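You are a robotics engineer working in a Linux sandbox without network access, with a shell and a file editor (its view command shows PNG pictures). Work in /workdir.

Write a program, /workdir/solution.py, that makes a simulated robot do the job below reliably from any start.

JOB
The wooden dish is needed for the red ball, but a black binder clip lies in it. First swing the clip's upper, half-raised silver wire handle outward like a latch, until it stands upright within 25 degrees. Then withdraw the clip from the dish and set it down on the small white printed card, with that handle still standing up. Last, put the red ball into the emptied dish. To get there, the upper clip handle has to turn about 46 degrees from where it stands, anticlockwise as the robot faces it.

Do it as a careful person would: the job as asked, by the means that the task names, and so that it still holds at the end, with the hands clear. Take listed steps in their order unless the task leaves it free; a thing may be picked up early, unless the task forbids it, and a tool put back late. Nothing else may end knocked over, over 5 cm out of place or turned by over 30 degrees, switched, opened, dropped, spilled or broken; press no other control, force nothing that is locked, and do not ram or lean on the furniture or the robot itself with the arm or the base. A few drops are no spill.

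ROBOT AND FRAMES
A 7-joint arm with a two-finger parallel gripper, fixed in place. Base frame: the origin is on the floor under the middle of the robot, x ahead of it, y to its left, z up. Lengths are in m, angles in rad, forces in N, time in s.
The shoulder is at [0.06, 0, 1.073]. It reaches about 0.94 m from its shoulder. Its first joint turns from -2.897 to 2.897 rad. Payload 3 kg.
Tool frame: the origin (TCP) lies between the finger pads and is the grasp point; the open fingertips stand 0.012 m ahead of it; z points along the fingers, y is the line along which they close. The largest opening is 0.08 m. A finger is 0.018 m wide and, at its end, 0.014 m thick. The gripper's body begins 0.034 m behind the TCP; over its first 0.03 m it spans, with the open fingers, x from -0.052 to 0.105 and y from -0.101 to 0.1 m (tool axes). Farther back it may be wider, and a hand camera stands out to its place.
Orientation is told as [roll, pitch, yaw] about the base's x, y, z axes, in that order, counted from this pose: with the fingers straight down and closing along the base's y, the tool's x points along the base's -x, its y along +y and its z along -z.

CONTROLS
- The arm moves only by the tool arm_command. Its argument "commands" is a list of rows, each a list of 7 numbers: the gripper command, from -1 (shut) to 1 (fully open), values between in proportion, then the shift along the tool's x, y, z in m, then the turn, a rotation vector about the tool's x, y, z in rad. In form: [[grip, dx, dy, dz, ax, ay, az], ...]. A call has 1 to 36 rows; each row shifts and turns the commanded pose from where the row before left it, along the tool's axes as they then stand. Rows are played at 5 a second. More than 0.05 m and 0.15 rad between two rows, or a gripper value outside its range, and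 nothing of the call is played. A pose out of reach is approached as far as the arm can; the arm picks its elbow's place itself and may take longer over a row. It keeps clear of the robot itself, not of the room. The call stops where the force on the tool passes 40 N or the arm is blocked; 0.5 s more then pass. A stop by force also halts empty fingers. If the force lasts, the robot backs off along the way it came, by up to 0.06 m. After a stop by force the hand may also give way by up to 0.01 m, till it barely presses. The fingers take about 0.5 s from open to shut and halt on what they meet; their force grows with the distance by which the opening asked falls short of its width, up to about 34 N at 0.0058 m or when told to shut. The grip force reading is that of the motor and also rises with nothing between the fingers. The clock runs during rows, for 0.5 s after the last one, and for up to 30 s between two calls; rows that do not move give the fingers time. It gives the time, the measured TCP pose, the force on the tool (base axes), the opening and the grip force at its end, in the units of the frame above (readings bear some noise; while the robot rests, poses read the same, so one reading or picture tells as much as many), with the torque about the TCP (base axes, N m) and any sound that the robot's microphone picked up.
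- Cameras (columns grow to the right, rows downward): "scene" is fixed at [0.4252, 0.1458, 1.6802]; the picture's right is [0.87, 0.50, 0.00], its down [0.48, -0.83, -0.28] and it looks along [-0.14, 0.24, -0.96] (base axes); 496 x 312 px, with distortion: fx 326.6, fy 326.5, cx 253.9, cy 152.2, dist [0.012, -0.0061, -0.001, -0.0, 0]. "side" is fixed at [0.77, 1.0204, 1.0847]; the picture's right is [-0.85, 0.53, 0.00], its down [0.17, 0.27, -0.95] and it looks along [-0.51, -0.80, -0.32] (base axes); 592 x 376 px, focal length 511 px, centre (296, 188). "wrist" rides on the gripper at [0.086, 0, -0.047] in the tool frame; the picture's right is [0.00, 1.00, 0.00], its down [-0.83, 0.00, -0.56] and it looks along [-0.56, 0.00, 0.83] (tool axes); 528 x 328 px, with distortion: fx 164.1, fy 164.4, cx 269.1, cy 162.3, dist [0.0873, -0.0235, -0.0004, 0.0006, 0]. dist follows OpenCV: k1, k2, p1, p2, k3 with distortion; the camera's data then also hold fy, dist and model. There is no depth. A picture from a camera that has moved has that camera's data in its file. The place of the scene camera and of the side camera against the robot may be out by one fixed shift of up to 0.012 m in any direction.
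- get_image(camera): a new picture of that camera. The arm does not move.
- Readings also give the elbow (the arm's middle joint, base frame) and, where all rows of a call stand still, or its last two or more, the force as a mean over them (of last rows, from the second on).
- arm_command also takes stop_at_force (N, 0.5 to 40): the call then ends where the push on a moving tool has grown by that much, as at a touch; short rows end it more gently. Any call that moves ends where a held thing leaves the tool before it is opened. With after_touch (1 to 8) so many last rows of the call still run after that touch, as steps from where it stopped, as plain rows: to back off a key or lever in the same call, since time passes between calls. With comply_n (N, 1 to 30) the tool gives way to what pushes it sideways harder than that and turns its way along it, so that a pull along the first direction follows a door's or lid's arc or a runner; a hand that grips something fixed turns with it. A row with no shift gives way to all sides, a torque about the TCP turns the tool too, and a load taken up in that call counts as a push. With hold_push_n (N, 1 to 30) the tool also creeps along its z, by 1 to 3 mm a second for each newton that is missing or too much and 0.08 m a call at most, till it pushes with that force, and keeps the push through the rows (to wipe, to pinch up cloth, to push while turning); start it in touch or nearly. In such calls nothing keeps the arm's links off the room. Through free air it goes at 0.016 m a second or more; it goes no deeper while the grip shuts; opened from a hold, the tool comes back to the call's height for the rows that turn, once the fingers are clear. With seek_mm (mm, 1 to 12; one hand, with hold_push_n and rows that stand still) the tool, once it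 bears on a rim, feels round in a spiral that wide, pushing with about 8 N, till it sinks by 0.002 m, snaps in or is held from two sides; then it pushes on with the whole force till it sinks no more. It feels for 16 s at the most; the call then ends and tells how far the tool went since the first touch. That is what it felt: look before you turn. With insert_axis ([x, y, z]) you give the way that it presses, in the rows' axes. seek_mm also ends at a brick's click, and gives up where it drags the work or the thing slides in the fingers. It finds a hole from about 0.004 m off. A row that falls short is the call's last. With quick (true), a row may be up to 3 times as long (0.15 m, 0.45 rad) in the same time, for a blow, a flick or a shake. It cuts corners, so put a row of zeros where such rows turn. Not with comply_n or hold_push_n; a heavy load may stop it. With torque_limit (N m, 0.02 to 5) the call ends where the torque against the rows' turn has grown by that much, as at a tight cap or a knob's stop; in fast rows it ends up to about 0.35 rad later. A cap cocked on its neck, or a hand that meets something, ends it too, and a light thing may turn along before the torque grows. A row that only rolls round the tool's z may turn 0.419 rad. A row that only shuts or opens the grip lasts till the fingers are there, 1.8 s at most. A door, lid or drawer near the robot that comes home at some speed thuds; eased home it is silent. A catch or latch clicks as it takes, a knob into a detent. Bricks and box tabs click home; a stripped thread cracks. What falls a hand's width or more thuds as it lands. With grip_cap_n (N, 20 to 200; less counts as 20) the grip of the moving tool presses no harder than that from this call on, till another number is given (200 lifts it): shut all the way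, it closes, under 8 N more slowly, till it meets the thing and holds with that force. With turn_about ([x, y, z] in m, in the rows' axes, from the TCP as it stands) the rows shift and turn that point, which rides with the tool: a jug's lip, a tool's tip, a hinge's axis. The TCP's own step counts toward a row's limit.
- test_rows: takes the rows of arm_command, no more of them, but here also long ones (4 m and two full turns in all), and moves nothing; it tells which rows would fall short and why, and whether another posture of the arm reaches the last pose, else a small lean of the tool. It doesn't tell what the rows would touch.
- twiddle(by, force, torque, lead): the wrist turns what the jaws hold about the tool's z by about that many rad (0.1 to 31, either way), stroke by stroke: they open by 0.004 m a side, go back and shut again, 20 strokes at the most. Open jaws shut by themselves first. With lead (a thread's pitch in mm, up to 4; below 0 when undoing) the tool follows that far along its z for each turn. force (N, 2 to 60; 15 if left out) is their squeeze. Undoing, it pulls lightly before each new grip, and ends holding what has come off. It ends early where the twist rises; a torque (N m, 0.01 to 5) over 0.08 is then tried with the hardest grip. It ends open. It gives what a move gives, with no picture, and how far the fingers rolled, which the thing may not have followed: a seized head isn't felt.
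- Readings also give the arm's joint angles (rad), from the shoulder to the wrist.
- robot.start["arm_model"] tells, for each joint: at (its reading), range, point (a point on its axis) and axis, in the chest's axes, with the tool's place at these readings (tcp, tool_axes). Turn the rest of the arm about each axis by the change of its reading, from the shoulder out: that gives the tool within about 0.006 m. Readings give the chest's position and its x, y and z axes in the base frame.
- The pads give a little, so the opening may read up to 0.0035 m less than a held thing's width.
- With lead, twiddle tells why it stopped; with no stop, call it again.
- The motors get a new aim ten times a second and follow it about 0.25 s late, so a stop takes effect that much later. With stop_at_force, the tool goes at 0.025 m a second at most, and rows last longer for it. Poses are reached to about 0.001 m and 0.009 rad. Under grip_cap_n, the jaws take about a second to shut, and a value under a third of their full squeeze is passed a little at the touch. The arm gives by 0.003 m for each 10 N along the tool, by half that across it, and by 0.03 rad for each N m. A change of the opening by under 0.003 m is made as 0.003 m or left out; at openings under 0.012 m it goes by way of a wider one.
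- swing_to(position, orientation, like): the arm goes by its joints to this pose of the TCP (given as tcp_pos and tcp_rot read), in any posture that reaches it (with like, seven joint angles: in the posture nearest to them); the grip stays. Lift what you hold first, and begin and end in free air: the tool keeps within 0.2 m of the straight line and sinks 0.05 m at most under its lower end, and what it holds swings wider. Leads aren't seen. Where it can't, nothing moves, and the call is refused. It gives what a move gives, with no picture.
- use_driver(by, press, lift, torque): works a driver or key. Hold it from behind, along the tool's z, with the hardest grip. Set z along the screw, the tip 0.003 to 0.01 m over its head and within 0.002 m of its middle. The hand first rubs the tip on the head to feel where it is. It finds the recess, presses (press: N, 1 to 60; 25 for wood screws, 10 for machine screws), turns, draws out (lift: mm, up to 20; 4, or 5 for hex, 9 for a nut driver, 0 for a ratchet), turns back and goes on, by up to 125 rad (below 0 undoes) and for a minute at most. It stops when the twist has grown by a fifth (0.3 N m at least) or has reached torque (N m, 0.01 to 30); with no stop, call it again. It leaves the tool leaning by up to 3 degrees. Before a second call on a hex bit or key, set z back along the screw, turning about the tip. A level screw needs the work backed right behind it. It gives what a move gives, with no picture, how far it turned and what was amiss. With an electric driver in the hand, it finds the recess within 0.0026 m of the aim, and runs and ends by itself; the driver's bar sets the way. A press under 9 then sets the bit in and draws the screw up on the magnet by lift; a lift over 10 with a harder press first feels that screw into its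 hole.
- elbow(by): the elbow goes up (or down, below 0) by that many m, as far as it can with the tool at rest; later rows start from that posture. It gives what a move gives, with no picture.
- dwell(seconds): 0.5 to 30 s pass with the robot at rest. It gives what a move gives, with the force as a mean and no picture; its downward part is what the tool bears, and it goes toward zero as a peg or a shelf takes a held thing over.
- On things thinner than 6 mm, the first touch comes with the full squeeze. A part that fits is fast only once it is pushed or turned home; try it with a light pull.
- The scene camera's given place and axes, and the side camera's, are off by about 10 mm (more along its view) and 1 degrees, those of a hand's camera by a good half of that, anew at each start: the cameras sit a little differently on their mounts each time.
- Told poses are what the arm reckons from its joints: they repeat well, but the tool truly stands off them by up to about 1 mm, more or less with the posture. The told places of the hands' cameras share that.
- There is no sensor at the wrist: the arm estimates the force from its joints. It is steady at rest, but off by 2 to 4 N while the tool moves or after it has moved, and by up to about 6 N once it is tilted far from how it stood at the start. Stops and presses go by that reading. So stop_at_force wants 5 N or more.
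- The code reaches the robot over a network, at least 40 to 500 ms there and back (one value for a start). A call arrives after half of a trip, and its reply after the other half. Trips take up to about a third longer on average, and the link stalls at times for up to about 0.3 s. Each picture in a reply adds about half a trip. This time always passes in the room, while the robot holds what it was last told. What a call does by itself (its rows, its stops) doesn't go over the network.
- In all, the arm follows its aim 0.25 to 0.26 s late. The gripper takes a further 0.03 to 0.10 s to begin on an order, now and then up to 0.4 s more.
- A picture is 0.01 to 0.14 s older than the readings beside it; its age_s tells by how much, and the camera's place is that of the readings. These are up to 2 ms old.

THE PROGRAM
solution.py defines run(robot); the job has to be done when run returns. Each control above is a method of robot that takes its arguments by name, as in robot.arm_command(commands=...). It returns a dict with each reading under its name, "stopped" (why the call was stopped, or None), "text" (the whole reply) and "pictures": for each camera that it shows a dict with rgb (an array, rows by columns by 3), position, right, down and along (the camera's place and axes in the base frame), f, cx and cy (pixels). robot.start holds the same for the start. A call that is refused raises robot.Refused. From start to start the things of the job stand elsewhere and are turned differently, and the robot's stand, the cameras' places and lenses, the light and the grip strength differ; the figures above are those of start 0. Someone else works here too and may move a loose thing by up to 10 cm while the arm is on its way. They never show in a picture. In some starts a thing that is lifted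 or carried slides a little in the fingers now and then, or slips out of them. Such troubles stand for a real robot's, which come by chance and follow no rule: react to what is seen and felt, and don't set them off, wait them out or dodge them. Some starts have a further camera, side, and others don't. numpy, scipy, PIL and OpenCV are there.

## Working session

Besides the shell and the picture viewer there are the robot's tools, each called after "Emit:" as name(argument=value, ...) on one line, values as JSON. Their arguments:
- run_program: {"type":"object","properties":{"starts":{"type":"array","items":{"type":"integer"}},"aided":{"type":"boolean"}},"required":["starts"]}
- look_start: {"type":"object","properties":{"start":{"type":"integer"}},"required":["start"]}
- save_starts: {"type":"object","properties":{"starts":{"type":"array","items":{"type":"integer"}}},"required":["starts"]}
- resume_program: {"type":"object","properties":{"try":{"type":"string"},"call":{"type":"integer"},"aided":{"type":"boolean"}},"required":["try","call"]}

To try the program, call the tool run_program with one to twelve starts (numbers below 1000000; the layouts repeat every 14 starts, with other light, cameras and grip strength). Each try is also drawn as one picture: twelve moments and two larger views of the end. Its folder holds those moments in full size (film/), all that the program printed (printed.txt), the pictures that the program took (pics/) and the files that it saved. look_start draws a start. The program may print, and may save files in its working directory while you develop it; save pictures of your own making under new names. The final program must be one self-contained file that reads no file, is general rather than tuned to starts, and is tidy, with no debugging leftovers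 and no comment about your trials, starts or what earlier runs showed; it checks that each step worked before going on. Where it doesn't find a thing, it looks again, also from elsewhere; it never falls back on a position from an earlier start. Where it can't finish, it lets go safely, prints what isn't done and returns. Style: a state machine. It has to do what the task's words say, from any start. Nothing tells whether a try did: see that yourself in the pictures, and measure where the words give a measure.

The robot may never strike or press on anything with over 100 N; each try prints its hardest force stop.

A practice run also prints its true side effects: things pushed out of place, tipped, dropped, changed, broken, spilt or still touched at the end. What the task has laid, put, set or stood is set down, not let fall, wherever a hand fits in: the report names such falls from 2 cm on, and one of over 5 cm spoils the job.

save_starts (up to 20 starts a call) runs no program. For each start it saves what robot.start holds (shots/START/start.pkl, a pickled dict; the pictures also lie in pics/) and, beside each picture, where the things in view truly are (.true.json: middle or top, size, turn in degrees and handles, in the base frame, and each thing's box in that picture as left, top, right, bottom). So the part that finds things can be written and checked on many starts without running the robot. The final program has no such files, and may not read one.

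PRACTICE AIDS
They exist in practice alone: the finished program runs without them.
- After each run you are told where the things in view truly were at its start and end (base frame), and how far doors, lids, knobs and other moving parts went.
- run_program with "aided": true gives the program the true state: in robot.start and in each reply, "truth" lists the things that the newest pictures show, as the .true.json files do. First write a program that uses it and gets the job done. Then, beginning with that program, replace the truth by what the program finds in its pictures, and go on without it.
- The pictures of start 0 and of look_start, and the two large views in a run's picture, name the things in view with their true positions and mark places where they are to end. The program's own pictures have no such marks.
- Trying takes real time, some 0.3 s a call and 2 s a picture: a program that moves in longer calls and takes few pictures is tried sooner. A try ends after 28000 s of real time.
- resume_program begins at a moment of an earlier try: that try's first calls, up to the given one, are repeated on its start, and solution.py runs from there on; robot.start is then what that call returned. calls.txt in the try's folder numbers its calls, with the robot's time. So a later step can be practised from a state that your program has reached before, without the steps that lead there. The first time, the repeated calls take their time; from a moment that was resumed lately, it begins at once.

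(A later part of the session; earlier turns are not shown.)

```bash
cd /workdir && cat src/10_view.py src/60_arm.py; cat dev_tail.py drop_tail.py
```

```text
"""Stand the binder clip's handle up, move the clip from the dish to the card, and put the red ball into the dish."""

from collections import Counter
from functools import cached_property
from itertools import chain, product

import cv2
import numpy as np
from scipy import ndimage, optimize
from scipy.spatial.transform import Rotation

rad = np.radians
UP = np.array([0.0, 0.0, 1.0])
RING = np.array([[np.cos(a), np.sin(a), 0.0] for a in np.arange(90) * np.pi / 45])

# The robot (m, rad); places on the hand are in tool axes.
SHOULDER = np.array([0.06, 0.0, 1.073])
FINGERS_DOWN = np.diag([-1.0, 1.0, -1.0])
WRIST_MIDDLE, WRIST_PLAY = rad(45), rad(158)   # the hand's yaw against its bearing from the shoulder
CAMERA_AT = np.array([0.086, 0.0, -0.0477])
CAMERA_ALONG = np.array([-0.5624, 0.0, 0.8269])
HAND_BODY = np.array([[x, y, z] for x in (-0.052, 0.105) for y in (-0.101, 0.101) for z in (-0.034, -0.064)])
FINGER_STEPS = ((0.014, 0.012), (0.021, -0.012))   # a finger's thickness, and up to which z
HAND_SHADOW = np.array([[x, y, -0.034] for x in np.linspace(-0.05, 0.11, 9) for y in np.linspace(-0.1, 0.1, 11)
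                        if x < 0.04 or abs(y) < 0.05])
FULL_OPENING = 0.08

# The things (m, rad).
DISH_RADIUS = 0.052
RIM_TOP = np.vstack([radius * RING + [0, 0, 0.0015] for radius in (0.048, DISH_RADIUS)])   # from the outline's middle
RIM_HEIGHT = 0.0275          # of the dish's outline, over the table
DISH_FLOOR = 0.004
DISH_WALL_SLOPE = rad(8)
CLIP_HALF_WIDTH = 0.0161
CLIP_LENGTH = 0.024
CLIP_HEIGHT = 0.0133
HINGE_HEIGHT = 0.003
WIRE_BENDS = ((0.002, 0.0049), (0.0195, 0.004), (0.0346, 0.0075), (0.0384, 0.0))   # from the hinge, half width
LOOP_WIDTH = 0.016
BALL_RADIUS = 0.0167
BALL_WIDTH = 0.032           # as the fingers read it
CARD_HALF = np.array([0.036, 0.025])
CARD_PRINT = ((0.0, 0.032, 0.020, 0.08), (0.023, 0.0305, 0.018, 0.35),   # from, to, half width, darkness
              (0.017, 0.0205, 0.014, 0.12), (-0.033, -0.026, 0.005, 0.35))
CARD_NUMBER_AT = -0.0295

# The handling (m, rad, N); heights are over the table.
UPRIGHT, UPRIGHT_PLAY, SWING_EXTRA = rad(93), rad(14), rad(3)
HALF_RAISED = UPRIGHT + SWING_EXTRA - rad(46)
PINCH_DISTANCE = 0.031       # from the hinge, along the handle
PINCH_PLAY = 0.018           # by so much the fingers open wider than what they pinch
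PINCH_OPENING, BALL_OPENING, BALL_RELEASE = LOOP_WIDTH + PINCH_PLAY, 0.058, 0.041
GRIP_FORCE = 20
HINGE_PAST_MIDDLE = 0.007    # of the card: the clip's body and its lower handle then both lie on it
TRAVEL_HEIGHT = 0.10
CLIP_CARRY = 0.04            # of its underside
BALL_GRASP, BALL_CARRY = 0.021, 0.063
FREE_STRIDE, CARRY_STRIDE = 0.035, 0.016   # per row


# ---------------------------------------------------------------- geometry

def turn(vector):
    return Rotation.from_rotvec(vector).as_matrix()


def heading(angle):
    return np.array([np.cos(angle), np.sin(angle), 0.0])


def azimuth(vector):
    return float(np.arctan2(vector[1], vector[0]))


def unit(vector):
    return vector / np.maximum(np.linalg.norm(vector, axis=-1, keepdims=True), 1e-12)


def level(vector):
    return np.asarray(vector) * [1.0, 1.0, 0.0]


def apart(a, b):
    """Horizontal distance."""
    return float(np.linalg.norm(level(np.asarray(a) - b)))


def wrap(angle, middle=0.0):
    return (angle - middle + np.pi) % (2 * np.pi) - np.pi + middle


def ramp(value, worst, best):
    return np.clip((value - worst) / (best - worst), 0, 1)


def corners(xs, ys, zs):
    return np.array([[x, y, z] for x in xs for y in ys for z in zs], float)


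def lean_of(direction):
    """The rotation vector that tips the vertical into this direction."""
    return unit(np.cross(UP, direction)) * np.arccos(np.clip(direction[2], -1, 1))


def tool_axes(reading):
    return Rotation.from_euler("xyz", reading["tcp_rot"]).as_matrix() @ FINGERS_DOWN


# ---------------------------------------------------------------- pictures

class Mount:
    """How a camera truly sits, against the place that its pictures tell."""

    def __init__(self):
        self.error = np.zeros(6)   # shift and turn, in the camera's axes
        self.offsets = []          # told camera place minus the place that the TCP reading gives

    @property
    def offset(self):
        return level(np.mean(self.offsets, axis=0)) if self.offsets else np.zeros(3)


class View:
    """A picture with its camera model."""

    def __init__(self, picture, mount=None, reading=None):
        self.rgb = np.asarray(picture["rgb"], np.float32)[:, :, :3]
        self.told_at = np.array(picture["position"], float)
        self.told_axes = np.array([picture[k] for k in ("right", "down", "along")], float).T
        self.focal = np.array([picture["f"], picture.get("fy", picture["f"])])
        self.middle = np.array([picture["cx"], picture["cy"]])
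        self.dist = np.array(picture.get("dist", np.zeros(5)), float)
        self.smooth = blur(self.rgb, 0.6)
        self.mount = mount or Mount()
        self.covered = np.zeros(self.rgb.shape[:2], np.uint8)
        self._pose_key = None
        if reading is not None:
            tcp, axes = np.array(reading["tcp_pos"]), tool_axes(reading)
            self.mount.offsets.append(self.told_at - tcp - axes @ CAMERA_AT)
            self._cover_hand(tcp, axes, reading["finger_gap"])

    def pose(self):
        key = self.mount.error.tobytes(), len(self.mount.offsets)
        if key != self._pose_key:
            at = self.told_at - self.mount.offset + self.told_axes @ self.mount.error[:3]
            self._pose_key, self._pose = key, (at, self.told_axes @ turn(self.mount.error[3:]))
        return self._pose

    @property
    def at(self):
        return self.pose()[0]

    def project(self, points):
        """Pixels of base-frame points; far outside the picture for what lies beside or behind."""
        at, axes = self.pose()
        local = (np.asarray(points) - at) @ axes
        depth = np.maximum(local[..., 2], 1e-6)
        x, y = local[..., 0] / depth, local[..., 1] / depth
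        r2 = np.minimum(x * x + y * y, 3.2)
        k1, k2, p1, p2, k3 = self.dist
        gain = 1 + r2 * (k1 + r2 * (k2 + r2 * k3))
        bent = np.stack([x * gain + 2 * p1 * x * y + p2 * (r2 + 2 * x * x),
                         y * gain + p1 * (r2 + 2 * y * y) + 2 * p2 * x * y], axis=-1)
        return np.where(r2[..., None] < 3.2, bent * self.focal + self.middle, -1e4)

    def rays(self, pixels):
        flat = ((np.asarray(pixels, float) - self.middle) / self.focal).reshape(-1, 1, 2)
        flat = cv2.undistortPoints(flat, np.eye(3), self.dist).reshape(np.shape(pixels))
        return unit(np.concatenate([flat, np.ones_like(flat[..., :1])], axis=-1) @ self.pose()[1].T)

    def on_plane(self, pixels, height):
        rays = self.rays(pixels)
        return self.at + rays * (height - self.at[2]) / np.minimum(rays[..., 2:], -1e-3)

    def shows(self, pixels, margin=3):
        size = np.array(self.rgb.shape[1::-1])
        inside = np.all((pixels >= margin) & (pixels <= size - 1 - margin), axis=-1)
        return inside & (sample(self.covered, pixels) == 0)

    def cover(self, points):
        """Leave out the part of the picture that a thing with these corners hides."""
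        pixels = self.project(points)
        pixels = pixels[pixels[:, 0] > -1e3].astype(np.int32)
        if len(pixels):
            cv2.fillConvexPoly(self.covered, cv2.convexHull(pixels), 1)

    def _cover_hand(self, tcp, axes, gap):
        self.cover(tcp + corners((-0.052, 0.05), (-0.1, 0.1), (-0.036, -0.034)) @ axes.T)
        for side in (-1, 1):
            for half, inner, outer, ends in ((0.011, 0.0, 0.016, (0.014, -0.010)), (0.012, 0.004, 0.028, (-0.006, -0.04))):
                self.cover(tcp + corners((-half, half), (side * (gap / 2 + inner), side * (gap / 2 + outer)), ends) @ axes.T)


def sample(image, pixels):
    """Values of an image at an array of pixel places."""
    pixels = np.asarray(pixels, np.float32)
    flat = pixels.reshape(-1, 2)
    count = len(flat)
    flat = np.concatenate([flat, np.zeros((-count % 1024, 2), np.float32)]).reshape(-1, 1024, 2)
    values = cv2.remap(image, flat, None, cv2.INTER_LINEAR, borderMode=cv2.BORDER_REPLICATE)
    return values.reshape((-1,) + image.shape[2:])[:count].reshape(pixels.shape[:-1] + image.shape[2:])


def edges_near(view, pixels, normals, span, mix):
    """Where this mix of the colours rises most, within span of each pixel along its normal; and which are clear."""
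    steps = np.arange(-span - 3, span + 3.01, 0.25)
    profile = sample(view.rgb, pixels[:, None] + steps[:, None] * normals[:, None]) @ mix
    slope = 4 * ndimage.gaussian_filter1d(profile, 2.5, axis=1, order=1, mode="nearest")
    peak = np.argmax(slope[:, 12:-12], axis=1) + 12
    rows = np.arange(len(pixels))
    window = peak[:, None] + np.arange(-6, 7)
    weight = np.maximum(slope[rows[:, None], window] - 0.6 * slope[rows, peak][:, None], 1e-9)
    found = pixels + normals * ((weight * steps[window]).sum(axis=1) / weight.sum(axis=1))[:, None]
    return found, view.shows(found) & (slope[rows, peak] > 3)


class Plan:
    """A view laid flat on a level plane: a square grid round a middle point."""

    def __init__(self, view, middle, reach, cell):
        steps = np.arange(-round(reach / cell), round(reach / cell) + 1) * cell
        x, y = np.meshgrid(steps, steps)
        self.cell = cell
        self.points = np.stack([x, y, 0 * x], axis=-1) + middle
        pixels = view.project(self.points)
        self.rgb = sample(view.rgb, pixels)
        self.seen = view.shows(pixels)

    def shifted(self, image, dx, dy):
        """At each cell, the image's value (dx, dy) m from it."""
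        shift = np.float32([[1, 0, -dx / self.cell], [0, 1, -dy / self.cell]])
        return cv2.warpAffine(image, shift, image.shape[1::-1], borderMode=cv2.BORDER_REPLICATE)


def blur(image, sigma):
    return cv2.GaussianBlur(image, (0, 0), sigma)


def woodiness(rgb):
    return (rgb[..., 0] - rgb[..., 2]) / (rgb[..., 0] + rgb[..., 2] + 12)


# ---------------------------------------------------------------- the arm

class Trouble(Exception):
    """A step did not work out; the message says how."""


def bearing(point):
    """The direction from the shoulder to a point."""
    return azimuth(point - SHOULDER)


def lean_toward(direction, angle):
    """The rotation vector that tips the wrist toward a level direction."""
    return np.cross(UP, heading(direction)) * angle


def wrist_allows(yaw, point):
    return abs(wrap(yaw - bearing(point) - WRIST_MIDDLE)) < WRIST_PLAY


class Pose:
    """A place of the TCP with the tool's axes. At yaw 0 the hand's camera is on the -x side."""

    def __init__(self, at, axes):
        self.at, self.axes = np.array(at, float), axes

    @classmethod
    def of(cls, at, yaw, lean=(0, 0, 0)):
        return cls(at, turn(lean) @ turn(yaw * UP) @ FINGERS_DOWN)

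    @property
    def lean(self):
        return lean_of(-self.axes[:, 2])

    @property
    def yaw(self):
        """Counted so that it runs without a jump over the whole play of the wrist."""
        return wrap(azimuth(turn(-self.lean) @ -self.axes[:, 0]), bearing(self.at) + WRIST_MIDDLE)

    def shifted(self, by):
        return Pose(self.at + by, self.axes)

    def at_height(self, height):
        return Pose([*self.at[:2], height], self.axes)

    def backed(self, distance):
        return self.shifted(-distance * self.axes[:, 2])

    def turned(self, vector, about):
        return Pose(about + turn(vector) @ (self.at - about), turn(vector) @ self.axes)

    def points(self, local):
        return self.at + local @ self.axes.T

    def lowest(self, local):
        return self.points(np.vstack(local))[:, 2].min()

    def local(self, points):
        return (points - self.at) @ self.axes

    def steps_to(self, goal, stride, angle):
        yaws, leans = (self.yaw, goal.yaw), (self.lean, goal.lean)
        turning = abs(yaws[1] - yaws[0]) + np.linalg.norm(leans[1] - leans[0])
        count = int(max(np.linalg.norm(goal.at - self.at) / stride, turning / angle)) + 1
        return [Pose.of(*(a + (b - a) * (i + 1) / count for a, b in ((self.at, goal.at), yaws, leans)))
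                for i in range(count)]


def finger_boxes(opening):
    return [corners((-0.009, 0.009), (-opening / 2 - thickness, opening / 2 + thickness), (end,))
            for thickness, end in FINGER_STEPS]


def hand_meets(points, opening, between=0.0):
    """Whether the hand meets any of these points on its way in along the tool.

    They are given in its axes; those within a slab of that thickness pass between the fingers."""
    def meets(box, points, room):
        beside = (points[:, :2] < box.min(axis=0)[:2] - room) | (points[:, :2] > box.max(axis=0)[:2] + room)
        return np.any(~beside.any(axis=1) & (points[:, 2] < box[:, 2].max() + room))
    outer = points[abs(points[:, 1]) >= between / 2]
    return meets(HAND_BODY, points, 0.005) or any(meets(box, outer, 0.002) for box in finger_boxes(opening))


class Arm:
    """Moves the hand through base-frame poses, and checks that it got there."""

    def __init__(self, robot):
        self.robot = robot
        self.reading = robot.start
        self.grip = 1.0
        self.held_width = None

    @property
    def pose(self):
        return Pose(self.reading["tcp_pos"], tool_axes(self.reading))

    @property
    def gap(self):
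        return self.reading["finger_gap"]

    def _steps(self, poses, stride, angle):
        return [step for a, b in zip([self.pose, *poses], poses) for step in a.steps_to(b, stride, angle)]

    def _rows(self, steps):
        return [[self.grip, *(a.axes.T @ (b.at - a.at)).tolist(),
                 *Rotation.from_matrix(a.axes.T @ b.axes).as_rotvec().tolist()]
                for a, b in zip([self.pose, *steps], steps)]

    def _play(self, rows, **options):
        self.reading = self.robot.arm_command(commands=rows, **options)
        return self.reading["stopped"]

    def reaches(self, poses):
        """Whether the arm gets through these poses, with a little to spare."""
        if not all(wrist_allows(pose.yaw, pose.at) for pose in poses):
            return False
        farther = [pose.shifted(0.005 * unit(pose.at - SHOULDER)) for pose in poses]
        return "would fall short" not in self.robot.test_rows(commands=self._rows(self._steps(farther, 0.3, 0.8)))

    def feel_to(self, *poses, stride=FREE_STRIDE, force=None):
        """Go through the poses until something ends the move; return why it ended early, if it did."""
        steps = self._steps(poses, stride, 0.12)
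        steps.append(steps[-1])
        options = {"stop_at_force": force} if force else {}
        for first in range(0, len(steps), 36):
            stopped = self._play(self._rows(steps[first:first + 36]), **options)
            if stopped:
                return stopped
        return None

    def move(self, *poses, stride=FREE_STRIDE, force=None):
        stopped = self.feel_to(*poses, stride=stride, force=force)
        if stopped:
            raise Trouble(f"a move was stopped: {stopped}")
        miss = np.linalg.norm(self.pose.at - poses[-1].at)
        if miss > 0.004 or Rotation.from_matrix(self.pose.axes.T @ poses[-1].axes).magnitude() > 0.06:
            raise Trouble(f"a move fell short by {miss:.3f} m")

    def open_to(self, opening):
        self.grip = min(2 * opening / FULL_OPENING - 1, 1.0)
        if abs(self.gap - opening) > 0.002:
            self._play([[self.grip, 0, 0, 0, 0, 0, 0]])

    def shut_on(self, width, name):
        self.grip = -1.0
        self._play([[self.grip, 0, 0, 0, 0, 0, 0]], grip_cap_n=GRIP_FORCE)
        if abs(self.gap - width) > 0.005:
            raise Trouble(f"the fingers shut to {self.gap:.3f} m, so they do not hold {name}")
        self.held_width = width

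    def wait(self, seconds):
        self.reading = self.robot.dwell(seconds=seconds)


# ---- development recorder
import pickle as _pk, functools as _ft, time as _tm
def _log(*a): print(*a,file=open('log.txt','a'))
def _fmt(x):
    if isinstance(x,Clip): return 'Clip(%s yaw %.1f roll %.1f pitch %.1f handle %.1f %s)'%(np.round(x.hinge,4),*np.degrees(x.values[3:]),{k:round(v,2) for k,v in (x.support or {}).items()})
    if isinstance(x,Card): return 'Card(%s %.0f)'%(np.round(x.middle,3),np.degrees(x.yaw))
    if isinstance(x,Pose): return 'Pose(%s yaw %.0f lean %s)'%(np.round(x.at,4),np.degrees(x.yaw),np.round(np.degrees(x.lean[:2])))
    if isinstance(x,(tuple,list)): return '['+', '.join(_fmt(y) for y in x[:3])+']'
    if isinstance(x,(np.ndarray,float)): return str(np.round(x,4))
    return str(x)
def _traced(f,name):
    def g(*a,**k):
        r=f(*a,**k); _log('    ',name,_fmt(r)); return r
    return g
for _n in ('fit_rim','find_clip','find_tumbled_clip','held_clip','spot_card','spot_balls'): globals()[_n]=_traced(globals()[_n],_n)
Job.choose=_traced(Job.choose,'choose')
def _state(f,name):
    def g(self):
        _log('STATE',name,'t',self.arm.reading['time'],'table',_fmt(self.table)); return f(self)
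    return g
for _n in Job.AFTER_TROUBLE: setattr(Job,_n,_state(getattr(Job,_n),_n))
_play=Arm._play
def _p(self,rows,**o):
    s=_play(self,rows,**o); r=self.reading
    _log('  move',len(rows),o,_fmt(self.pose),'gap',r['finger_gap'],'F',r['wrist_force'],'q4,7',r['joint angles'][3],r['joint angles'][6],'STOP '+s if s else '',r.get('sound','')); return s
Arm._play=_p
_wv=Job.wrist_view; _cnt=[0]
def _w(self):
    o=self.robot.get_image(camera='wrist'); _cnt[0]+=1
    _pk.dump((o['pictures']['wrist'],{k:v for k,v in self.arm.reading.items() if k!='pictures'},self.mount.error,self.mount.offsets),open('v%02d.pkl'%_cnt[0],'wb'))
    _log('  picture',_cnt[0],[(t['name'][:8],t.get('pivot',t.get('centre',t.get('top'))),t.get('now',t.get('yaw')),t.get('tilt')) for t in o.get('truth',[]) if t['name'][:5]!='lower'])
    for t in o.get('truth',[]): _T[t['name']+('_top' if 'top' in t else '')]=t
    if 'upper clip handle' in _T: _pk.dump(_true_clip().values,open('u%02d.pkl'%_cnt[0],'wb'))
    return View(o['pictures']['wrist'],self.mount,self.arm.reading)
Job.wrist_view=_w
_T={}
def _true_clip():
    u=_T['upper clip handle']; O=np.array(u['pivot']); y=-unit(np.array(u['axis'])); a=rad(u['now']+6.5)
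    d=np.array(u['handles'][0])-O; d=unit(d-y*(d@y)); up=np.cross(d,y)
    x=d*np.cos(a)-up*np.sin(a); A=np.c_[x,y,np.cross(x,y)]
    return Clip.of(O,A,a)

# ---- development: let the clip go near the rim, to see how it lands and whether the program recovers
_DROPS=4
_n=[0]
Job.MOST_VISITS=24; Job.MOST_TROUBLES=6
_cc=Job.carry_clip; _nf=Job.next_for_clip
def _next(self):
    s=_nf(self)
    return 'pick_clip' if s=='find_ball' and _n[0]<_DROPS else 'done' if s=='find_ball' else s
Job.next_for_clip=_next
def _drop(self):
    if _n[0]<_DROPS and self.clip.is_flat:
        rng=np.random.default_rng(int(abs(self.robot.start['pictures']['wrist']['rgb'].astype(int).sum()))+_n[0]+_SEED)
        _n[0]+=1
        yaw=min(self.card.yaw+rad(np.arange(0,360,15)),key=lambda y:self.awkwardness(y,0))
        home=self.clip.hand_for(self.arm.pose,self.on_table(self.rim,CLIP_CARRY),rad(-45),0)
        way=home.steps_to(self.over_card(yaw,CLIP_CARRY,0),0.002,0.02)
        r=rng.uniform(0.028,0.07)
        k=next((i for i,p in enumerate(way) if apart(p.at,self.rim)>r),len(way)-1)
        self.carry_clip_to(way[k]); e=way[min(k+25,len(way)-1)]
        self.arm.open_to(0.022); self.arm.wait(0.6)
        self.arm.move(e.shifted(0.01*UP))
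        self.clip=self.clip.carried(way[k],e)
        self.arm.grip=-1.0; self.arm._play([[-1,0,0,0,0,0,0]])
        for cam in ['scene','wrist']+(['side'] if 'side' in self.first_views else []):
            for t in self.robot.get_image(camera=cam).get('truth',[]): _T[t['name']+('_top' if 'top' in t else '')]=t
        c=_true_clip()
        _log('DROP %d r=%.3f -> %s r=%.3f tilt=%.0f'%(_n[0],r,_fmt(c),apart(c.middle,self.rim),np.degrees(c.tilt)))
        raise Trouble('DROP r=%.3f tilt=%.0f'%(apart(c.middle,self.rim),np.degrees(c.tilt)))
    return _cc(self)
Job.carry_clip=_drop
_SEED=100
```

```bash
cd /workdir && cat src/20_dish.py src/30_clip.py src/40_card.py src/50_ball.py
```

```text
# ---------------------------------------------------------------- the dish

def spot_dish(view, middle, reach):
    """The best wooden disc of the dish's size with its rim at the height of middle: (score, place)."""
    plan = Plan(view, middle, reach, 0.004)
    wood = blur(np.clip(woodiness(plan.rgb), -0.1, 0.45), 0.6)
    seen = plan.seen.astype(np.float32)
    score = np.zeros_like(wood)
    angles = np.arange(20) * np.pi / 10
    for angle in angles:
        def ring(image, radius):
            return plan.shifted(image, *(radius * heading(angle)[:2]))
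        inside = np.minimum(ring(wood, DISH_RADIUS - 0.005), ring(wood, DISH_RADIUS - 0.013) + 0.1)
        outside = np.maximum(ring(wood, DISH_RADIUS + 0.006), ring(wood, DISH_RADIUS + 0.022) - 0.1)
        score += np.clip((inside - outside) / 0.35, -0.3, 1) * ring(seen, DISH_RADIUS + 0.006) / len(angles)
    best = np.unravel_index(np.argmax(score), score.shape)
    return float(score[best]), plan.points[best]


def rim_edge(view, rim, span):
    """Pixels on the dish's outline, sought within span pixels of where this rim would show."""
    points = rim + DISH_RADIUS * RING
    pixels = view.project(points)
    along = unit(np.roll(pixels, -1, axis=0) - np.roll(pixels, 1, axis=0))
    normals = along[:, ::-1] * [1, -1]
    normals *= np.sign(np.sum(normals * (view.project(points + 0.002 * RING) - pixels), axis=1))[:, None]
    wood = np.median(sample(view.rgb, view.project(rim + 0.8 * DISH_RADIUS * RING)), axis=0)
    found, clear = edges_near(view, pixels, normals, span, [-wood[2] / max(wood[0], 1.0), 0, 1])
    wall = RING * np.cos(DISH_WALL_SLOPE) - UP * np.sin(DISH_WALL_SLOPE)
    is_outline = np.sum(wall * unit(view.at - points), axis=1) < -0.03
    return found[is_outline & clear]


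def rim_misfit(view, pixels, rim):
    """How many pixels each of these lies outside the rim's outline."""
    out = unit(view.on_plane(pixels, rim[2]) - rim)
    nearest = view.project(rim + DISH_RADIUS * out)
    along = unit(view.project(rim + DISH_RADIUS * (out + 0.01 * np.cross(UP, out))) - nearest)
    gap = pixels - nearest
    return gap[:, 1] * along[:, 0] - gap[:, 0] * along[:, 1]


def fit_rim(views, guess, free="place"):
    """The middle of the rim that fits the outline in all views, or None.

    With free="height" its height is fitted too, and with free="mount" also how the camera sits."""
    spots = [spot_dish(view, guess, 0.14) for view in views]
    if min(score for score, _ in spots) < 0.4:
        return None
    rims, mount = [rim for _, rim in spots], views[0].mount
    first_error = mount.error
    values = np.r_[np.mean(rims, axis=0), first_error]
    scale = 0.003 * np.eye(9)[:{"place": 2, "height": 3, "mount": 9}[free]]

    def misfits(trial):
        mount.error = trial[3:]
        return [rim_misfit(view, pixels, trial[:3]) for view, pixels in zip(views, edges)]

    def residuals(change):
        trial = values + change @ scale
        return np.concatenate([np.concatenate(misfits(trial)) / 0.5, trial[3:6] / 0.006, trial[6:] / 0.01])

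    for span in (12, 4, 2):
        edges = [rim_edge(view, rim, span) for view, rim in zip(views, rims)]
        if min(map(len, edges)) < 15:
            break
        change = optimize.least_squares(residuals, np.zeros(len(scale)), loss="soft_l1", xtol=1e-4, ftol=1e-5).x
        values = values + change @ scale
        rims = [values[:3]] * len(views)
    else:
        if max(np.median(abs(misfit)) for misfit in misfits(values)) < 0.8:
            return values[:3]
    mount.error = first_error
    return None


# ---------------------------------------------------------------- the clip

CLIP_SECTION = np.array([[0.001, 0, 0.0012], [-CLIP_LENGTH, 0, CLIP_HEIGHT], [-CLIP_LENGTH, 0, 0]]) - HINGE_HEIGHT * UP
CLIP_BODY = np.array([corner + [0, side * CLIP_HALF_WIDTH, 0] for side in (-1, 1) for corner in CLIP_SECTION])


def clip_axes(poses, part="body"):
    """For each row of clip values, the axes of the body or of one of the wires: along it, along the hinge, up."""
    own = Rotation.from_rotvec(poses[:, 3:4] * UP) * Rotation.from_rotvec(poses[:, 4:7] * [1, 1, 0])
    return (own * Rotation.from_rotvec(poses[:, 6:] * [0, -1, 0]) if part == "upper" else own).as_matrix()


class Clip:
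    """The clip's hinge, its yaw, its roll and pitch (as one rotation vector), and the angle between its handles."""

    def __init__(self, values, support=None):
        self.values = np.array(values, float)
        self.hinge, self.yaw, self.handle = self.values[:3], self.values[3], self.values[6]
        self.tilt = np.linalg.norm(self.values[4:6])
        self.axes = self.axes_of("body")
        self.body = self.hinge + CLIP_BODY @ self.axes.T
        self.middle = self.body.mean(axis=0)
        self.support = support

    @classmethod
    def of(cls, hinge, axes, handle):
        lean = lean_of(axes[:, 2])
        yaw = azimuth(turn(-lean) @ axes[:, 0])
        return cls([*hinge, yaw, *(turn(-yaw * UP) @ lean)[:2], handle])

    @property
    def is_sure(self):
        return self.support["body"] > 0.28 and self.support["lower"] + self.support["upper"] > 0.55

    @property
    def is_flat(self):
        return self.tilt < rad(9)

    @property
    def merit(self):
        return sum(self.support.values())

    @cached_property
    def points(self):
        return np.vstack([self.body, *(self.points_of(part) for part in CLIP_PARTS)])

    @property
    def lowest(self):
        return self.points[:, 2].min()

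    def axes_of(self, part):
        return clip_axes(self.values[None], part)[0]

    def points_of(self, part):
        return self.hinge + CLIP_PARTS[part][0] @ self.axes_of(part).T

    def holds(self):
        """Where it can be pinched, as (point, closing direction, width): across each loop, and along the body."""
        for part in ("upper", "lower"):
            along, side, _ = self.axes_of(part).T
            yield self.hinge + PINCH_DISTANCE * along, side, LOOP_WIDTH
        end = CLIP_HALF_WIDTH * np.sign(self.axes[2, 1])
        yield self.hinge + self.axes @ [(0.002 - CLIP_LENGTH) / 2, end, 0.002], self.axes[:, 0], CLIP_LENGTH + 0.002

    def with_handle(self, handle):
        return Clip([*self.values[:6], handle])

    def hand_for(self, hand, place, yaw, tilt):
        """Where the hand that holds it has to go for it to rest on that place, with this yaw and at most this tilt."""
        lean = self.values[4:6] * min(1.0, tilt / max(self.tilt, 1e-6))
        goal = Clip([0, 0, 0, yaw, *lean, self.handle])
        rotation = goal.axes @ self.axes.T
        return Pose(place - goal.lowest * UP + rotation @ (hand.at - self.hinge), rotation @ hand.axes)

    def carried(self, before, after):
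        """Where it is once the hand that holds it has gone from one pose to the other."""
        rotation = after.axes @ before.axes.T
        return Clip.of(after.at + rotation @ (self.hinge - before.at), rotation @ self.axes, self.handle)


def strokes(lines, spacing=0.0026):
    """Points along straight lines, each with its line's direction and the vectors that come with that line."""
    rows = []
    for start, end, *vectors in lines:
        run = np.subtract(end, start)
        count = max(3, round(np.linalg.norm(run) / spacing))
        rows += [(start + run * (i + 0.5) / count, unit(run), *vectors) for i in range(count)]
    return np.array(rows, float).transpose(1, 0, 2)


def body_edges():
    """The body's edges, each with the normals of the face to its left and of the face to its right."""
    normals = {}
    for face in ((0, 1, 2), (5, 4, 3), (0, 3, 4, 1), (1, 4, 5, 2), (2, 5, 3, 0)):
        a, b, c = CLIP_BODY[list(face[:3])]
        for edge in zip(face, np.roll(face, -1)):
            normals[edge] = unit(np.cross(b - a, c - b))
    return strokes([(CLIP_BODY[i], CLIP_BODY[j], normals[i, j], normals[j, i]) for i, j in normals if i < j])


def wire_lines(height):
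    return strokes([((a[0], side * a[1], height), (b[0], side * b[1], height))
                    for side in (-1, 1) for a, b in zip(WIRE_BENDS, WIRE_BENDS[1:])])


CLIP_PARTS = {"body": body_edges(), "lower": wire_lines(0.001 - HINGE_HEIGHT), "upper": wire_lines(0.0)}


def clip_support(views, poses, part, slack=0.0, thinning=1):
    """For each row of poses, from 0 to 1: how clearly the views show the body's outline, or one of the wires."""
    axes = clip_axes(poses, part).transpose(0, 2, 1)
    points, directions, *normals = (rows[::thinning] @ axes for rows in CLIP_PARTS[part])
    points = points + poses[:, None, :3]
    total, count = 0.0, 1e-3
    for view in views:
        pixels = view.project(points)
        along = unit(view.project(points + 0.001 * directions) - pixels)
        across = ((1.2 if part == "body" else 1.7) + slack) * along[..., ::-1] * [1, -1]
        left, right = sample(view.smooth, pixels + across), sample(view.smooth, pixels - across)
        contrast = np.linalg.norm(left - right, axis=-1) / 2
        if part == "body":
            left_shows, right_shows = (np.sum(normal * (view.at - points), axis=-1) > 0 for normal in normals)
            counts = left_shows != right_shows
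            contrast *= np.where((left[..., 0] < right[..., 0]) == left_shows, 1, 0.2)
        else:
            ridge = np.linalg.norm(sample(view.smooth, pixels) - (left + right) / 2, axis=-1)
            contrast, counts = 2 * np.maximum(ridge - 0.8 * contrast, 0), np.ones(contrast.shape)
        total = total + np.sum(np.where(view.shows(pixels), contrast / (contrast + 16), 0.1) * counts, axis=1)
        count = count + np.sum(counts, axis=1)
    return total / count * (poses[:, 6] > rad(12))


def climb(merit, start, spread, rounds=9, tries=80):
    """The values near start with the highest merit, by a random search that narrows: (values, merit)."""
    random = np.random.default_rng(0)
    values = np.array(start, float)
    spread = np.diag(spread) if np.ndim(spread) == 1 else np.array(spread)
    for size in np.geomspace(1.0, 0.08, rounds):
        steps = size * random.normal(size=(tries, len(spread))) * (random.random((tries, len(spread))) < 0.6)
        trials = np.vstack([values, values + steps @ spread])
        merits = merit(trials)
        values = trials[np.argmax(merits)]
    return values, float(np.max(merits))


def refine_clip(views, clip, spread):
    """Fit the whole clip near a guess."""
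    def merit(poses):
        return sum(clip_support(views, poses, part) for part in CLIP_PARTS)
    values = climb(merit, clip.values, spread)[0]
    return Clip(values, {part: float(clip_support(views, values[None], part)[0]) for part in CLIP_PARTS})


def with_best_handle(views, values, expected):
    """The clip with its upper handle where the wire shows best; the expected angle wins a near tie."""
    poses = np.tile(values, (140, 1))
    poses[:, 6] = rad(np.linspace(14, 152, 140))
    favour = 1 + 0.3 * ramp(abs(poses[:, 6] - expected), rad(20), rad(10))
    return Clip(poses[np.argmax(favour * clip_support(views, poses, "upper"))])


def best_climb(poses, rough_merit, merit, spread, count):
    """Climb from so many unlike poses that promise most, and return the best values reached."""
    rough = np.concatenate([rough_merit(chunk) for chunk in np.array_split(poses, len(poses) // 4000 + 1)])
    turns = Rotation.from_matrix(clip_axes(poses)).as_quat()
    fits = []
    for _ in range(count):
        best = np.argmax(rough)
        fits.append(climb(merit, poses[best], spread, rounds=6))
        near = np.linalg.norm(poses[:, :3] - poses[best, :3], axis=1) < 0.006
        rough[near & (abs(turns @ turns[best]) > np.cos(0.2))] = -1
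    return max(fits, key=lambda fit: fit[1])[0]


def dark_places(views, middle, reach):
    """Places within reach of middle that are dark enough, in some view, for the clip's body to lie there."""
    plans = [Plan(view, middle + 0.007 * UP, reach, 0.003) for view in views]
    shade = np.min([blur(plan.rgb[..., 0], 1) / (np.percentile(plan.rgb[..., 0], 85) + 1) for plan in plans], axis=0)
    places = plans[0].points - 0.007 * UP
    inside = np.linalg.norm(places - middle, axis=-1) <= reach
    return places[inside][np.argsort(shade[inside])[:900]]


def find_clip(views, middle, reach, handle):
    """The best fit of a clip that lies flat on the level of middle, with its body within reach of it."""
    def merit(trials, slack=0.4, thinning=2):
        return sum(weight * clip_support(views, trials, part, slack, thinning)
                   for part, weight in (("body", 2), ("lower", 1)))
    poses = np.array([[*(place + HINGE_HEIGHT * UP + CLIP_LENGTH / 2 * heading(yaw)), yaw, 0, 0, handle]
                      for place in dark_places(views, middle, reach) for yaw in rad(np.arange(-180, 180, 8))])
    values = best_climb(poses, lambda trials: merit(trials, 1.2, 3), merit, [0.002, 0.002, 0.001, 0.1, 0, 0, 0], 30)
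    return refine_clip(views, with_best_handle(views, values, handle), [0.0007, 0.0007, 0.0007, 0.03, 0, 0, 0.04])


def find_tumbled_clip(views, middle, reach, handle):
    """The best fit of a clip in any attitude that rests on the level of middle, with its body within reach of it."""
    def merit(trials):
        return sum(weight * clip_support(views, trials, part, 0.6, 2)
                   for part, weight in (("body", 2), ("lower", 1), ("upper", 1)))
    attitudes = Rotation.from_quat(np.random.default_rng(0).normal(size=(4000, 4))).as_matrix()
    clips = [Clip.of(np.zeros(3), axes, handle) for axes in attitudes]
    values = np.array([[*-clip.middle, *clip.values[3:]] for clip in clips])
    heights = np.array([clip.middle[2] - clip.lowest for clip in clips])
    poses = np.vstack([values[abs(heights - (core[2] - middle[2])) < 0.004] + [*core, 0, 0, 0, 0]
                       for core in dark_cores(views, middle, reach)])
    spread = np.diag([0.002, 0.002, 0.002, 0.1, 0.1, 0.1, 0])
    values = best_climb(poses, lambda trials: clip_support(views, trials, "body", 1.5, 3), merit, spread, 60)
    spread = np.vstack([spread, [0, 0, 0, 0, 0, 0, 0.1], [0, 0, 0, 0, 0, 0.1, 0.1]])
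    values = climb(merit, with_best_handle(views, values, handle).values, 0.7 * spread, 9, 400)[0]
    return refine_clip(views, Clip(values), 0.35 * spread)


def find_any_clip(views, middle, reach, handle):
    """The best fit of a clip that lies flat, unless one that has tumbled fits clearly better."""
    flat, tumbled = (find(views, middle, reach, handle) for find in (find_clip, find_tumbled_clip))
    return flat if tumbled.merit < flat.merit + 0.1 else tumbled


def dark_cores(views, middle, reach):
    """The points over the level of middle, and within reach of it, that look darkest from all sides."""
    plans = [[Plan(view, middle + height * UP, reach, 0.004) for view in views] for height in np.arange(1, 8) * 0.004]
    shade = np.array([np.mean([np.log(blur(plan.rgb[..., 0], 0.7) + 15) for plan in row], axis=0) for row in plans])
    return np.array([row[0].points for row in plans]).reshape(-1, 3)[np.argsort(shade, axis=None)[:200]]


def held_clip(view, clip, hand):
    """The clip in the fingers: as known, unless the view clearly shows that it has slid along, tipped or twisted."""
    x, y, z = hand.axes.T
    slides = [hand.shifted(by) for by in (0.003 * x, 0.001 * y, 0.003 * z, 0.004 * unit(view.at - clip.hinge))]
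    slides += [hand.turned(by, hand.at) for by in (0.1 * y, 0.06 * z)]
    spread = wrap(np.array([clip.carried(hand, slid).values - clip.values for slid in slides]))
    rough = climb(lambda poses: clip_support([view], poses, "body", 1.5, 2), clip.values, 1.5 * spread, 6, 200)[0]
    slid = max((refine_clip([view], Clip(guess), 0.5 * spread) for guess in (clip.values, rough)),
               key=lambda fit: fit.merit)
    as_known = refine_clip([view], clip, [0.0008, 0.0008, 0.0008, 0.02, 0.01, 0.01, 0.02])
    return slid if slid.is_sure and slid.merit > as_known.merit + 0.25 else clip


# ---------------------------------------------------------------- the card

class Card:
    """The card's middle and the way its printed heading lies from there."""

    def __init__(self, middle, yaw):
        self.middle, self.yaw = middle, yaw

    def margin(self, points):
        """How far inside the card's edges the outermost of these points lies."""
        local = (np.atleast_2d(points) - self.middle) @ turn(self.yaw * UP)
        return float(np.min(CARD_HALF - abs(local[:, :2])))


def print_match(ink, seen, cell, yaw):
    """At each cell, the correlation of the ink in sight round it with the print of a card that lay there."""
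    steps = np.arange(-round(0.05 / cell), round(0.05 / cell) + 1) * cell
    x, y = np.meshgrid(steps, steps)
    along, across = x * np.cos(yaw) + y * np.sin(yaw), y * np.cos(yaw) - x * np.sin(yaw)

    def patch(start, end, half):
        inside = np.minimum(np.minimum(along - start, end - along), half - abs(across))
        return ramp(inside, -0.003, 0.003).astype(np.float32)
    area = patch(-CARD_HALF[0] - 0.004, CARD_HALF[0] + 0.004, CARD_HALF[1] + 0.004)
    area /= area.sum()
    pattern = sum(darkness * patch(*where) for *where, darkness in CARD_PRINT)
    share = np.maximum(cv2.filter2D(seen, -1, area), 0.05)

    def mean(ink_power, pattern_power):
        return cv2.filter2D(seen * ink ** ink_power, -1, area * pattern ** pattern_power) / share
    ink_mean, pattern_mean = mean(1, 0), mean(0, 1)
    spreads = (abs(mean(2, 0) - ink_mean ** 2) + 0.0002) * (abs(mean(0, 2) - pattern_mean ** 2) + 0.0002)
    return np.maximum(mean(1, 1) - ink_mean * pattern_mean, 0) / np.sqrt(spreads) * ramp(share, 0.1, 0.7)


def outline_match(plan, pale, seen, yaw):
    """At each cell, how much of a card's outline in sight round it is paler inside than outside."""
    round_it = [(x * CARD_HALF[0], y * CARD_HALF[1], 0) for x, y in ((1, -1), (1, 1), (-1, 1), (-1, -1), (1, -1))]
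    sides = [(a, b, np.cross(unit(np.subtract(b, a)), UP)) for a, b in zip(round_it, round_it[1:])]
    points, _, normals = strokes(sides, 0.012) @ turn(yaw * UP).T
    rises, shown = [], []
    for point, normal in zip(points, normals):
        inside, outside = (plan.shifted(pale, *(point + way * normal)[:2]) for way in (-0.004, 0.004))
        shown.append(plan.shifted(seen, *point[:2]))
        rises.append(ramp(inside - outside, 0.0, 0.03) * shown[-1])
    return np.mean(rises, axis=0) / np.maximum(np.mean(shown, axis=0), 0.6)


def spot_card(view, middle, reach, yaws=rad(np.arange(0, 180, 10))):
    """The best match of the white printed card on the level of middle: (score, card)."""
    plan = Plan(view, middle, reach + 0.06, 0.003)
    rgb = blur(plan.rgb, 0.5) + 8
    paper = cv2.morphologyEx(rgb, cv2.MORPH_CLOSE, np.ones((5, 5), np.uint8))
    seen = cv2.erode(plan.seen.astype(np.float32), np.ones((3, 3), np.uint8))
    ink = np.minimum(1 - rgb.sum(axis=-1) / paper.sum(axis=-1), 0.4)
    logs = np.log(paper)
    colour = np.ptp(logs, axis=-1)
    pale = logs[..., 0] - 0.8 * logs[..., 1] - 2 * np.maximum(colour - 0.4, 0)
    white = ramp(blur(colour * seen, 4) / (blur(seen, 4) + 1e-3), 0.6, 0.4)
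    white *= np.linalg.norm(plan.points - middle, axis=-1) < reach + 0.002
    inked = np.where(seen > 0, np.maximum(ramp(ink, -0.06, 0.1), 0.5), 0.85).astype(np.float32)
    best = (-1.0, None)
    for yaw in yaws:
        outline = white * (0.4 + 0.6 * outline_match(plan, pale, seen, yaw))
        for way in (yaw, yaw - np.pi):
            number = plan.shifted(inked, *(CARD_NUMBER_AT * heading(way))[:2])
            score = outline * number * print_match(ink, seen, plan.cell, way)
            index = np.unravel_index(np.argmax(score), score.shape)
            if score[index] > best[0]:
                best = float(score[index]), Card(plan.points[index], way)
    return best


def clutter(views, card, points):
    """The share of these points that hang over something else than the bare table round the card."""
    shares = []
    for view in views:
        bare = np.median(sample(view.smooth, view.project(card.middle + 0.05 * RING)), axis=0)
        pixels = view.project(level(points) + card.middle[2] * UP)
        colours = sample(view.smooth, pixels)
        other = (abs(woodiness(colours) - woodiness(bare)) > 0.15) | (colours.sum(axis=-1) < 0.4 * bare.sum())
        shares.append(np.mean(other & view.shows(pixels)))
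    return float(np.mean(shares)) if shares else 0.0


# ---------------------------------------------------------------- the ball

def red_patches(view):
    """The convex outline of each red patch, and the share of it that is red."""
    red, green, blue = np.moveaxis(view.smooth, -1, 0)
    redness = cv2.resize((red - green) / (red + green + 10) * (red > blue), None, fx=3, fy=3)
    disc = cv2.getStructuringElement(cv2.MORPH_ELLIPSE, (9, 9))
    for least in (0.42, 0.55):
        mask = cv2.morphologyEx((redness > least).astype(np.uint8), cv2.MORPH_OPEN, disc)
        for contour in cv2.findContours(mask, cv2.RETR_EXTERNAL, cv2.CHAIN_APPROX_NONE)[0]:
            if len(contour) >= 30:
                hull = cv2.convexHull(contour)
                ring = np.vstack([hull[:, 0], hull[:1, 0]])
                run = np.r_[0, np.cumsum(np.linalg.norm(np.diff(ring, axis=0), axis=1))]
                even = np.linspace(0, run[-1], 48, endpoint=False)
                outline = np.stack([np.interp(even, run, ring[:, k]) for k in (0, 1)], axis=1)
                yield (outline - 1) / 3, cv2.contourArea(contour) / cv2.contourArea(hull)


def spot_balls(view, table):
    """Round red things of the ball's size that lie on or just over the table, best first: (score, place)."""
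    found = []
    for outline, filled in red_patches(view):
        shown = view.shows(outline, 1)
        if np.mean(shown) < 0.55:
            continue
        rays = view.rays(outline[shown])
        ray = unit(np.linalg.lstsq(rays, np.ones(len(rays)), rcond=None)[0])
        angles = np.arccos(np.minimum(rays @ ray, 1))
        distance = (table + BALL_RADIUS + 0.003 - view.at[2]) / min(ray[2], -1e-3)
        size = np.sin(np.mean(angles) + 0.7 / view.focal[0]) * distance / BALL_RADIUS
        score = (ramp(np.std(angles) / np.mean(angles), 0.15, 0.03) * ramp(abs(np.log(size)), 0.35, 0.08)
                 * ramp(filled, 0.65, 0.9))
        if score > 0.1:
            found.append((float(score), view.at + distance * ray))
    return sorted(found, key=lambda ball: -ball[0])
```

```bash
cd /workdir && ls runs/014_start8 | head -20; cat runs/014_start8/printed.txt; cat st.sh lg.sh; grep -n "STATE\|DROP" runs/014_start8/log.txt
```

```text
calls.txt
film
film.png
log.txt
pics
printed.txt
solution.py
u01.pkl
u02.pkl
u03.pkl
u04.pkl
u05.pkl
u06.pkl
u07.pkl
u08.pkl
u09.pkl
u10.pkl
u11.pkl
u12.pkl
u13.pkl
carry_clip: DROP r=0.089 tilt=1
carry_clip: DROP r=0.103 tilt=1
carry_clip: DROP r=0.083 tilt=90
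carry_clip: DROP r=0.074 tilt=38
pick_clip: the hand cannot get at the clip
pick_clip: the hand cannot get at the clip
pick_clip: the hand cannot get at the clip
pick_clip: the hand cannot get at the clip
pick_clip: the hand cannot get at the clip
pick_clip: the hand cannot get at the clip
Not done: setting the clip on the card; putting the ball into the dish
# st.sh run : states, fits, stops only
grep -v "choose\|^  move.*[]0-9] *$\|picture\|spot_" runs/$1/log.txt | sed -e 's/ q4,7.*STOP/ STOP/' -e "s/'body': //; s/'lower': //; s/'upper': //" -e 's/ table.*//' -e 's/^ *//' | cut -c1-${4:-140} | sed -n "${2:-1},${3:-200}p"
# lg.sh run from-pattern count
awk -v p="$2" '$0~p{f=1} f' runs/$1/log.txt | grep -v "choose" | sed -e 's/ q4,7.*STOP/ STOP/' -e 's/ q4,7 [-0-9. ]*//' -e "s/{'stop_at_force': \([0-9]*\)}/f\1/" -e "s/, ('\(red\|wooden\|cardb\|comput\|duct\|left\|right\|mouse\|lamp\|white p\|three\|marker\|cross\|contro\|brown\|monit\|beige\|green\|video\|card r\)[^)]*)//g" | cut -c1-${4:-210} | head -$3
1:STATE find_dish t 0.0 table None
5:STATE study_dish t 4.1 table 0.7444
20:STATE swing_handle t 21.7 table 0.7498
30:STATE inspect_clip t 41.2 table 0.7498
38:STATE find_card t 48.5 table 0.7498
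48:STATE pick_clip t 61.6 table 0.7498
60:DROP 1 r=0.065 -> Clip([0.321 0.648 0.753] yaw -160.1 roll -0.0 pitch -1.3 handle 95.0 {}) r=0.089 tilt=1
63:STATE seek_clip t 91.4 table 0.7498
92:STATE inspect_clip t 145.3 table 0.7498
104:STATE pick_clip t 164.7 table 0.7498
116:DROP 2 r=0.051 -> Clip([0.352 0.605 0.753] yaw -16.8 roll 0.0 pitch -1.0 handle 93.9 {}) r=0.103 tilt=1
119:STATE seek_clip t 198.3 table 0.7498
134:STATE inspect_clip t 216.8 table 0.7498
146:STATE pick_clip t 234.8 table 0.7498
158:DROP 3 r=0.059 -> Clip([0.347 0.64  0.774] yaw 55.2 roll 0.0 pitch -89.7 handle 93.4 {}) r=0.083 tilt=90
161:STATE seek_clip t 265.0 table 0.7498
190:STATE pick_clip t 317.2 table 0.7498
198:STATE carry_clip t 342.8 table 0.7498
206:STATE set_clip_down t 347.4 table 0.7498
214:STATE seek_clip t 362.0 table 0.7498
229:STATE inspect_clip t 381.5 table 0.7498
241:STATE pick_clip t 402.1 table 0.7498
253:DROP 4 r=0.037 -> Clip([0.368 0.622 0.77 ] yaw -51.4 roll 37.5 pitch -3.3 handle 96.4 {}) r=0.074 tilt=38
256:STATE seek_clip t 434.8 table 0.7498
271:STATE pick_clip t 454.5 table 0.7498
274:STATE seek_clip t 471.1 table 0.7498
289:STATE pick_clip t 490.4 table 0.7498
290:STATE seek_clip t 490.4 table 0.7498
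305:STATE pick_clip t 524.7 table 0.7498
307:STATE seek_clip t 538.1 table 0.7498
322:STATE pick_clip t 557.4 table 0.7498
323:STATE seek_clip t 557.4 table 0.7498
338:STATE pick_clip t 587.5 table 0.7498
340:STATE seek_clip t 602.4 table 0.7498
355:STATE pick_clip t 622.1 table 0.7498
```

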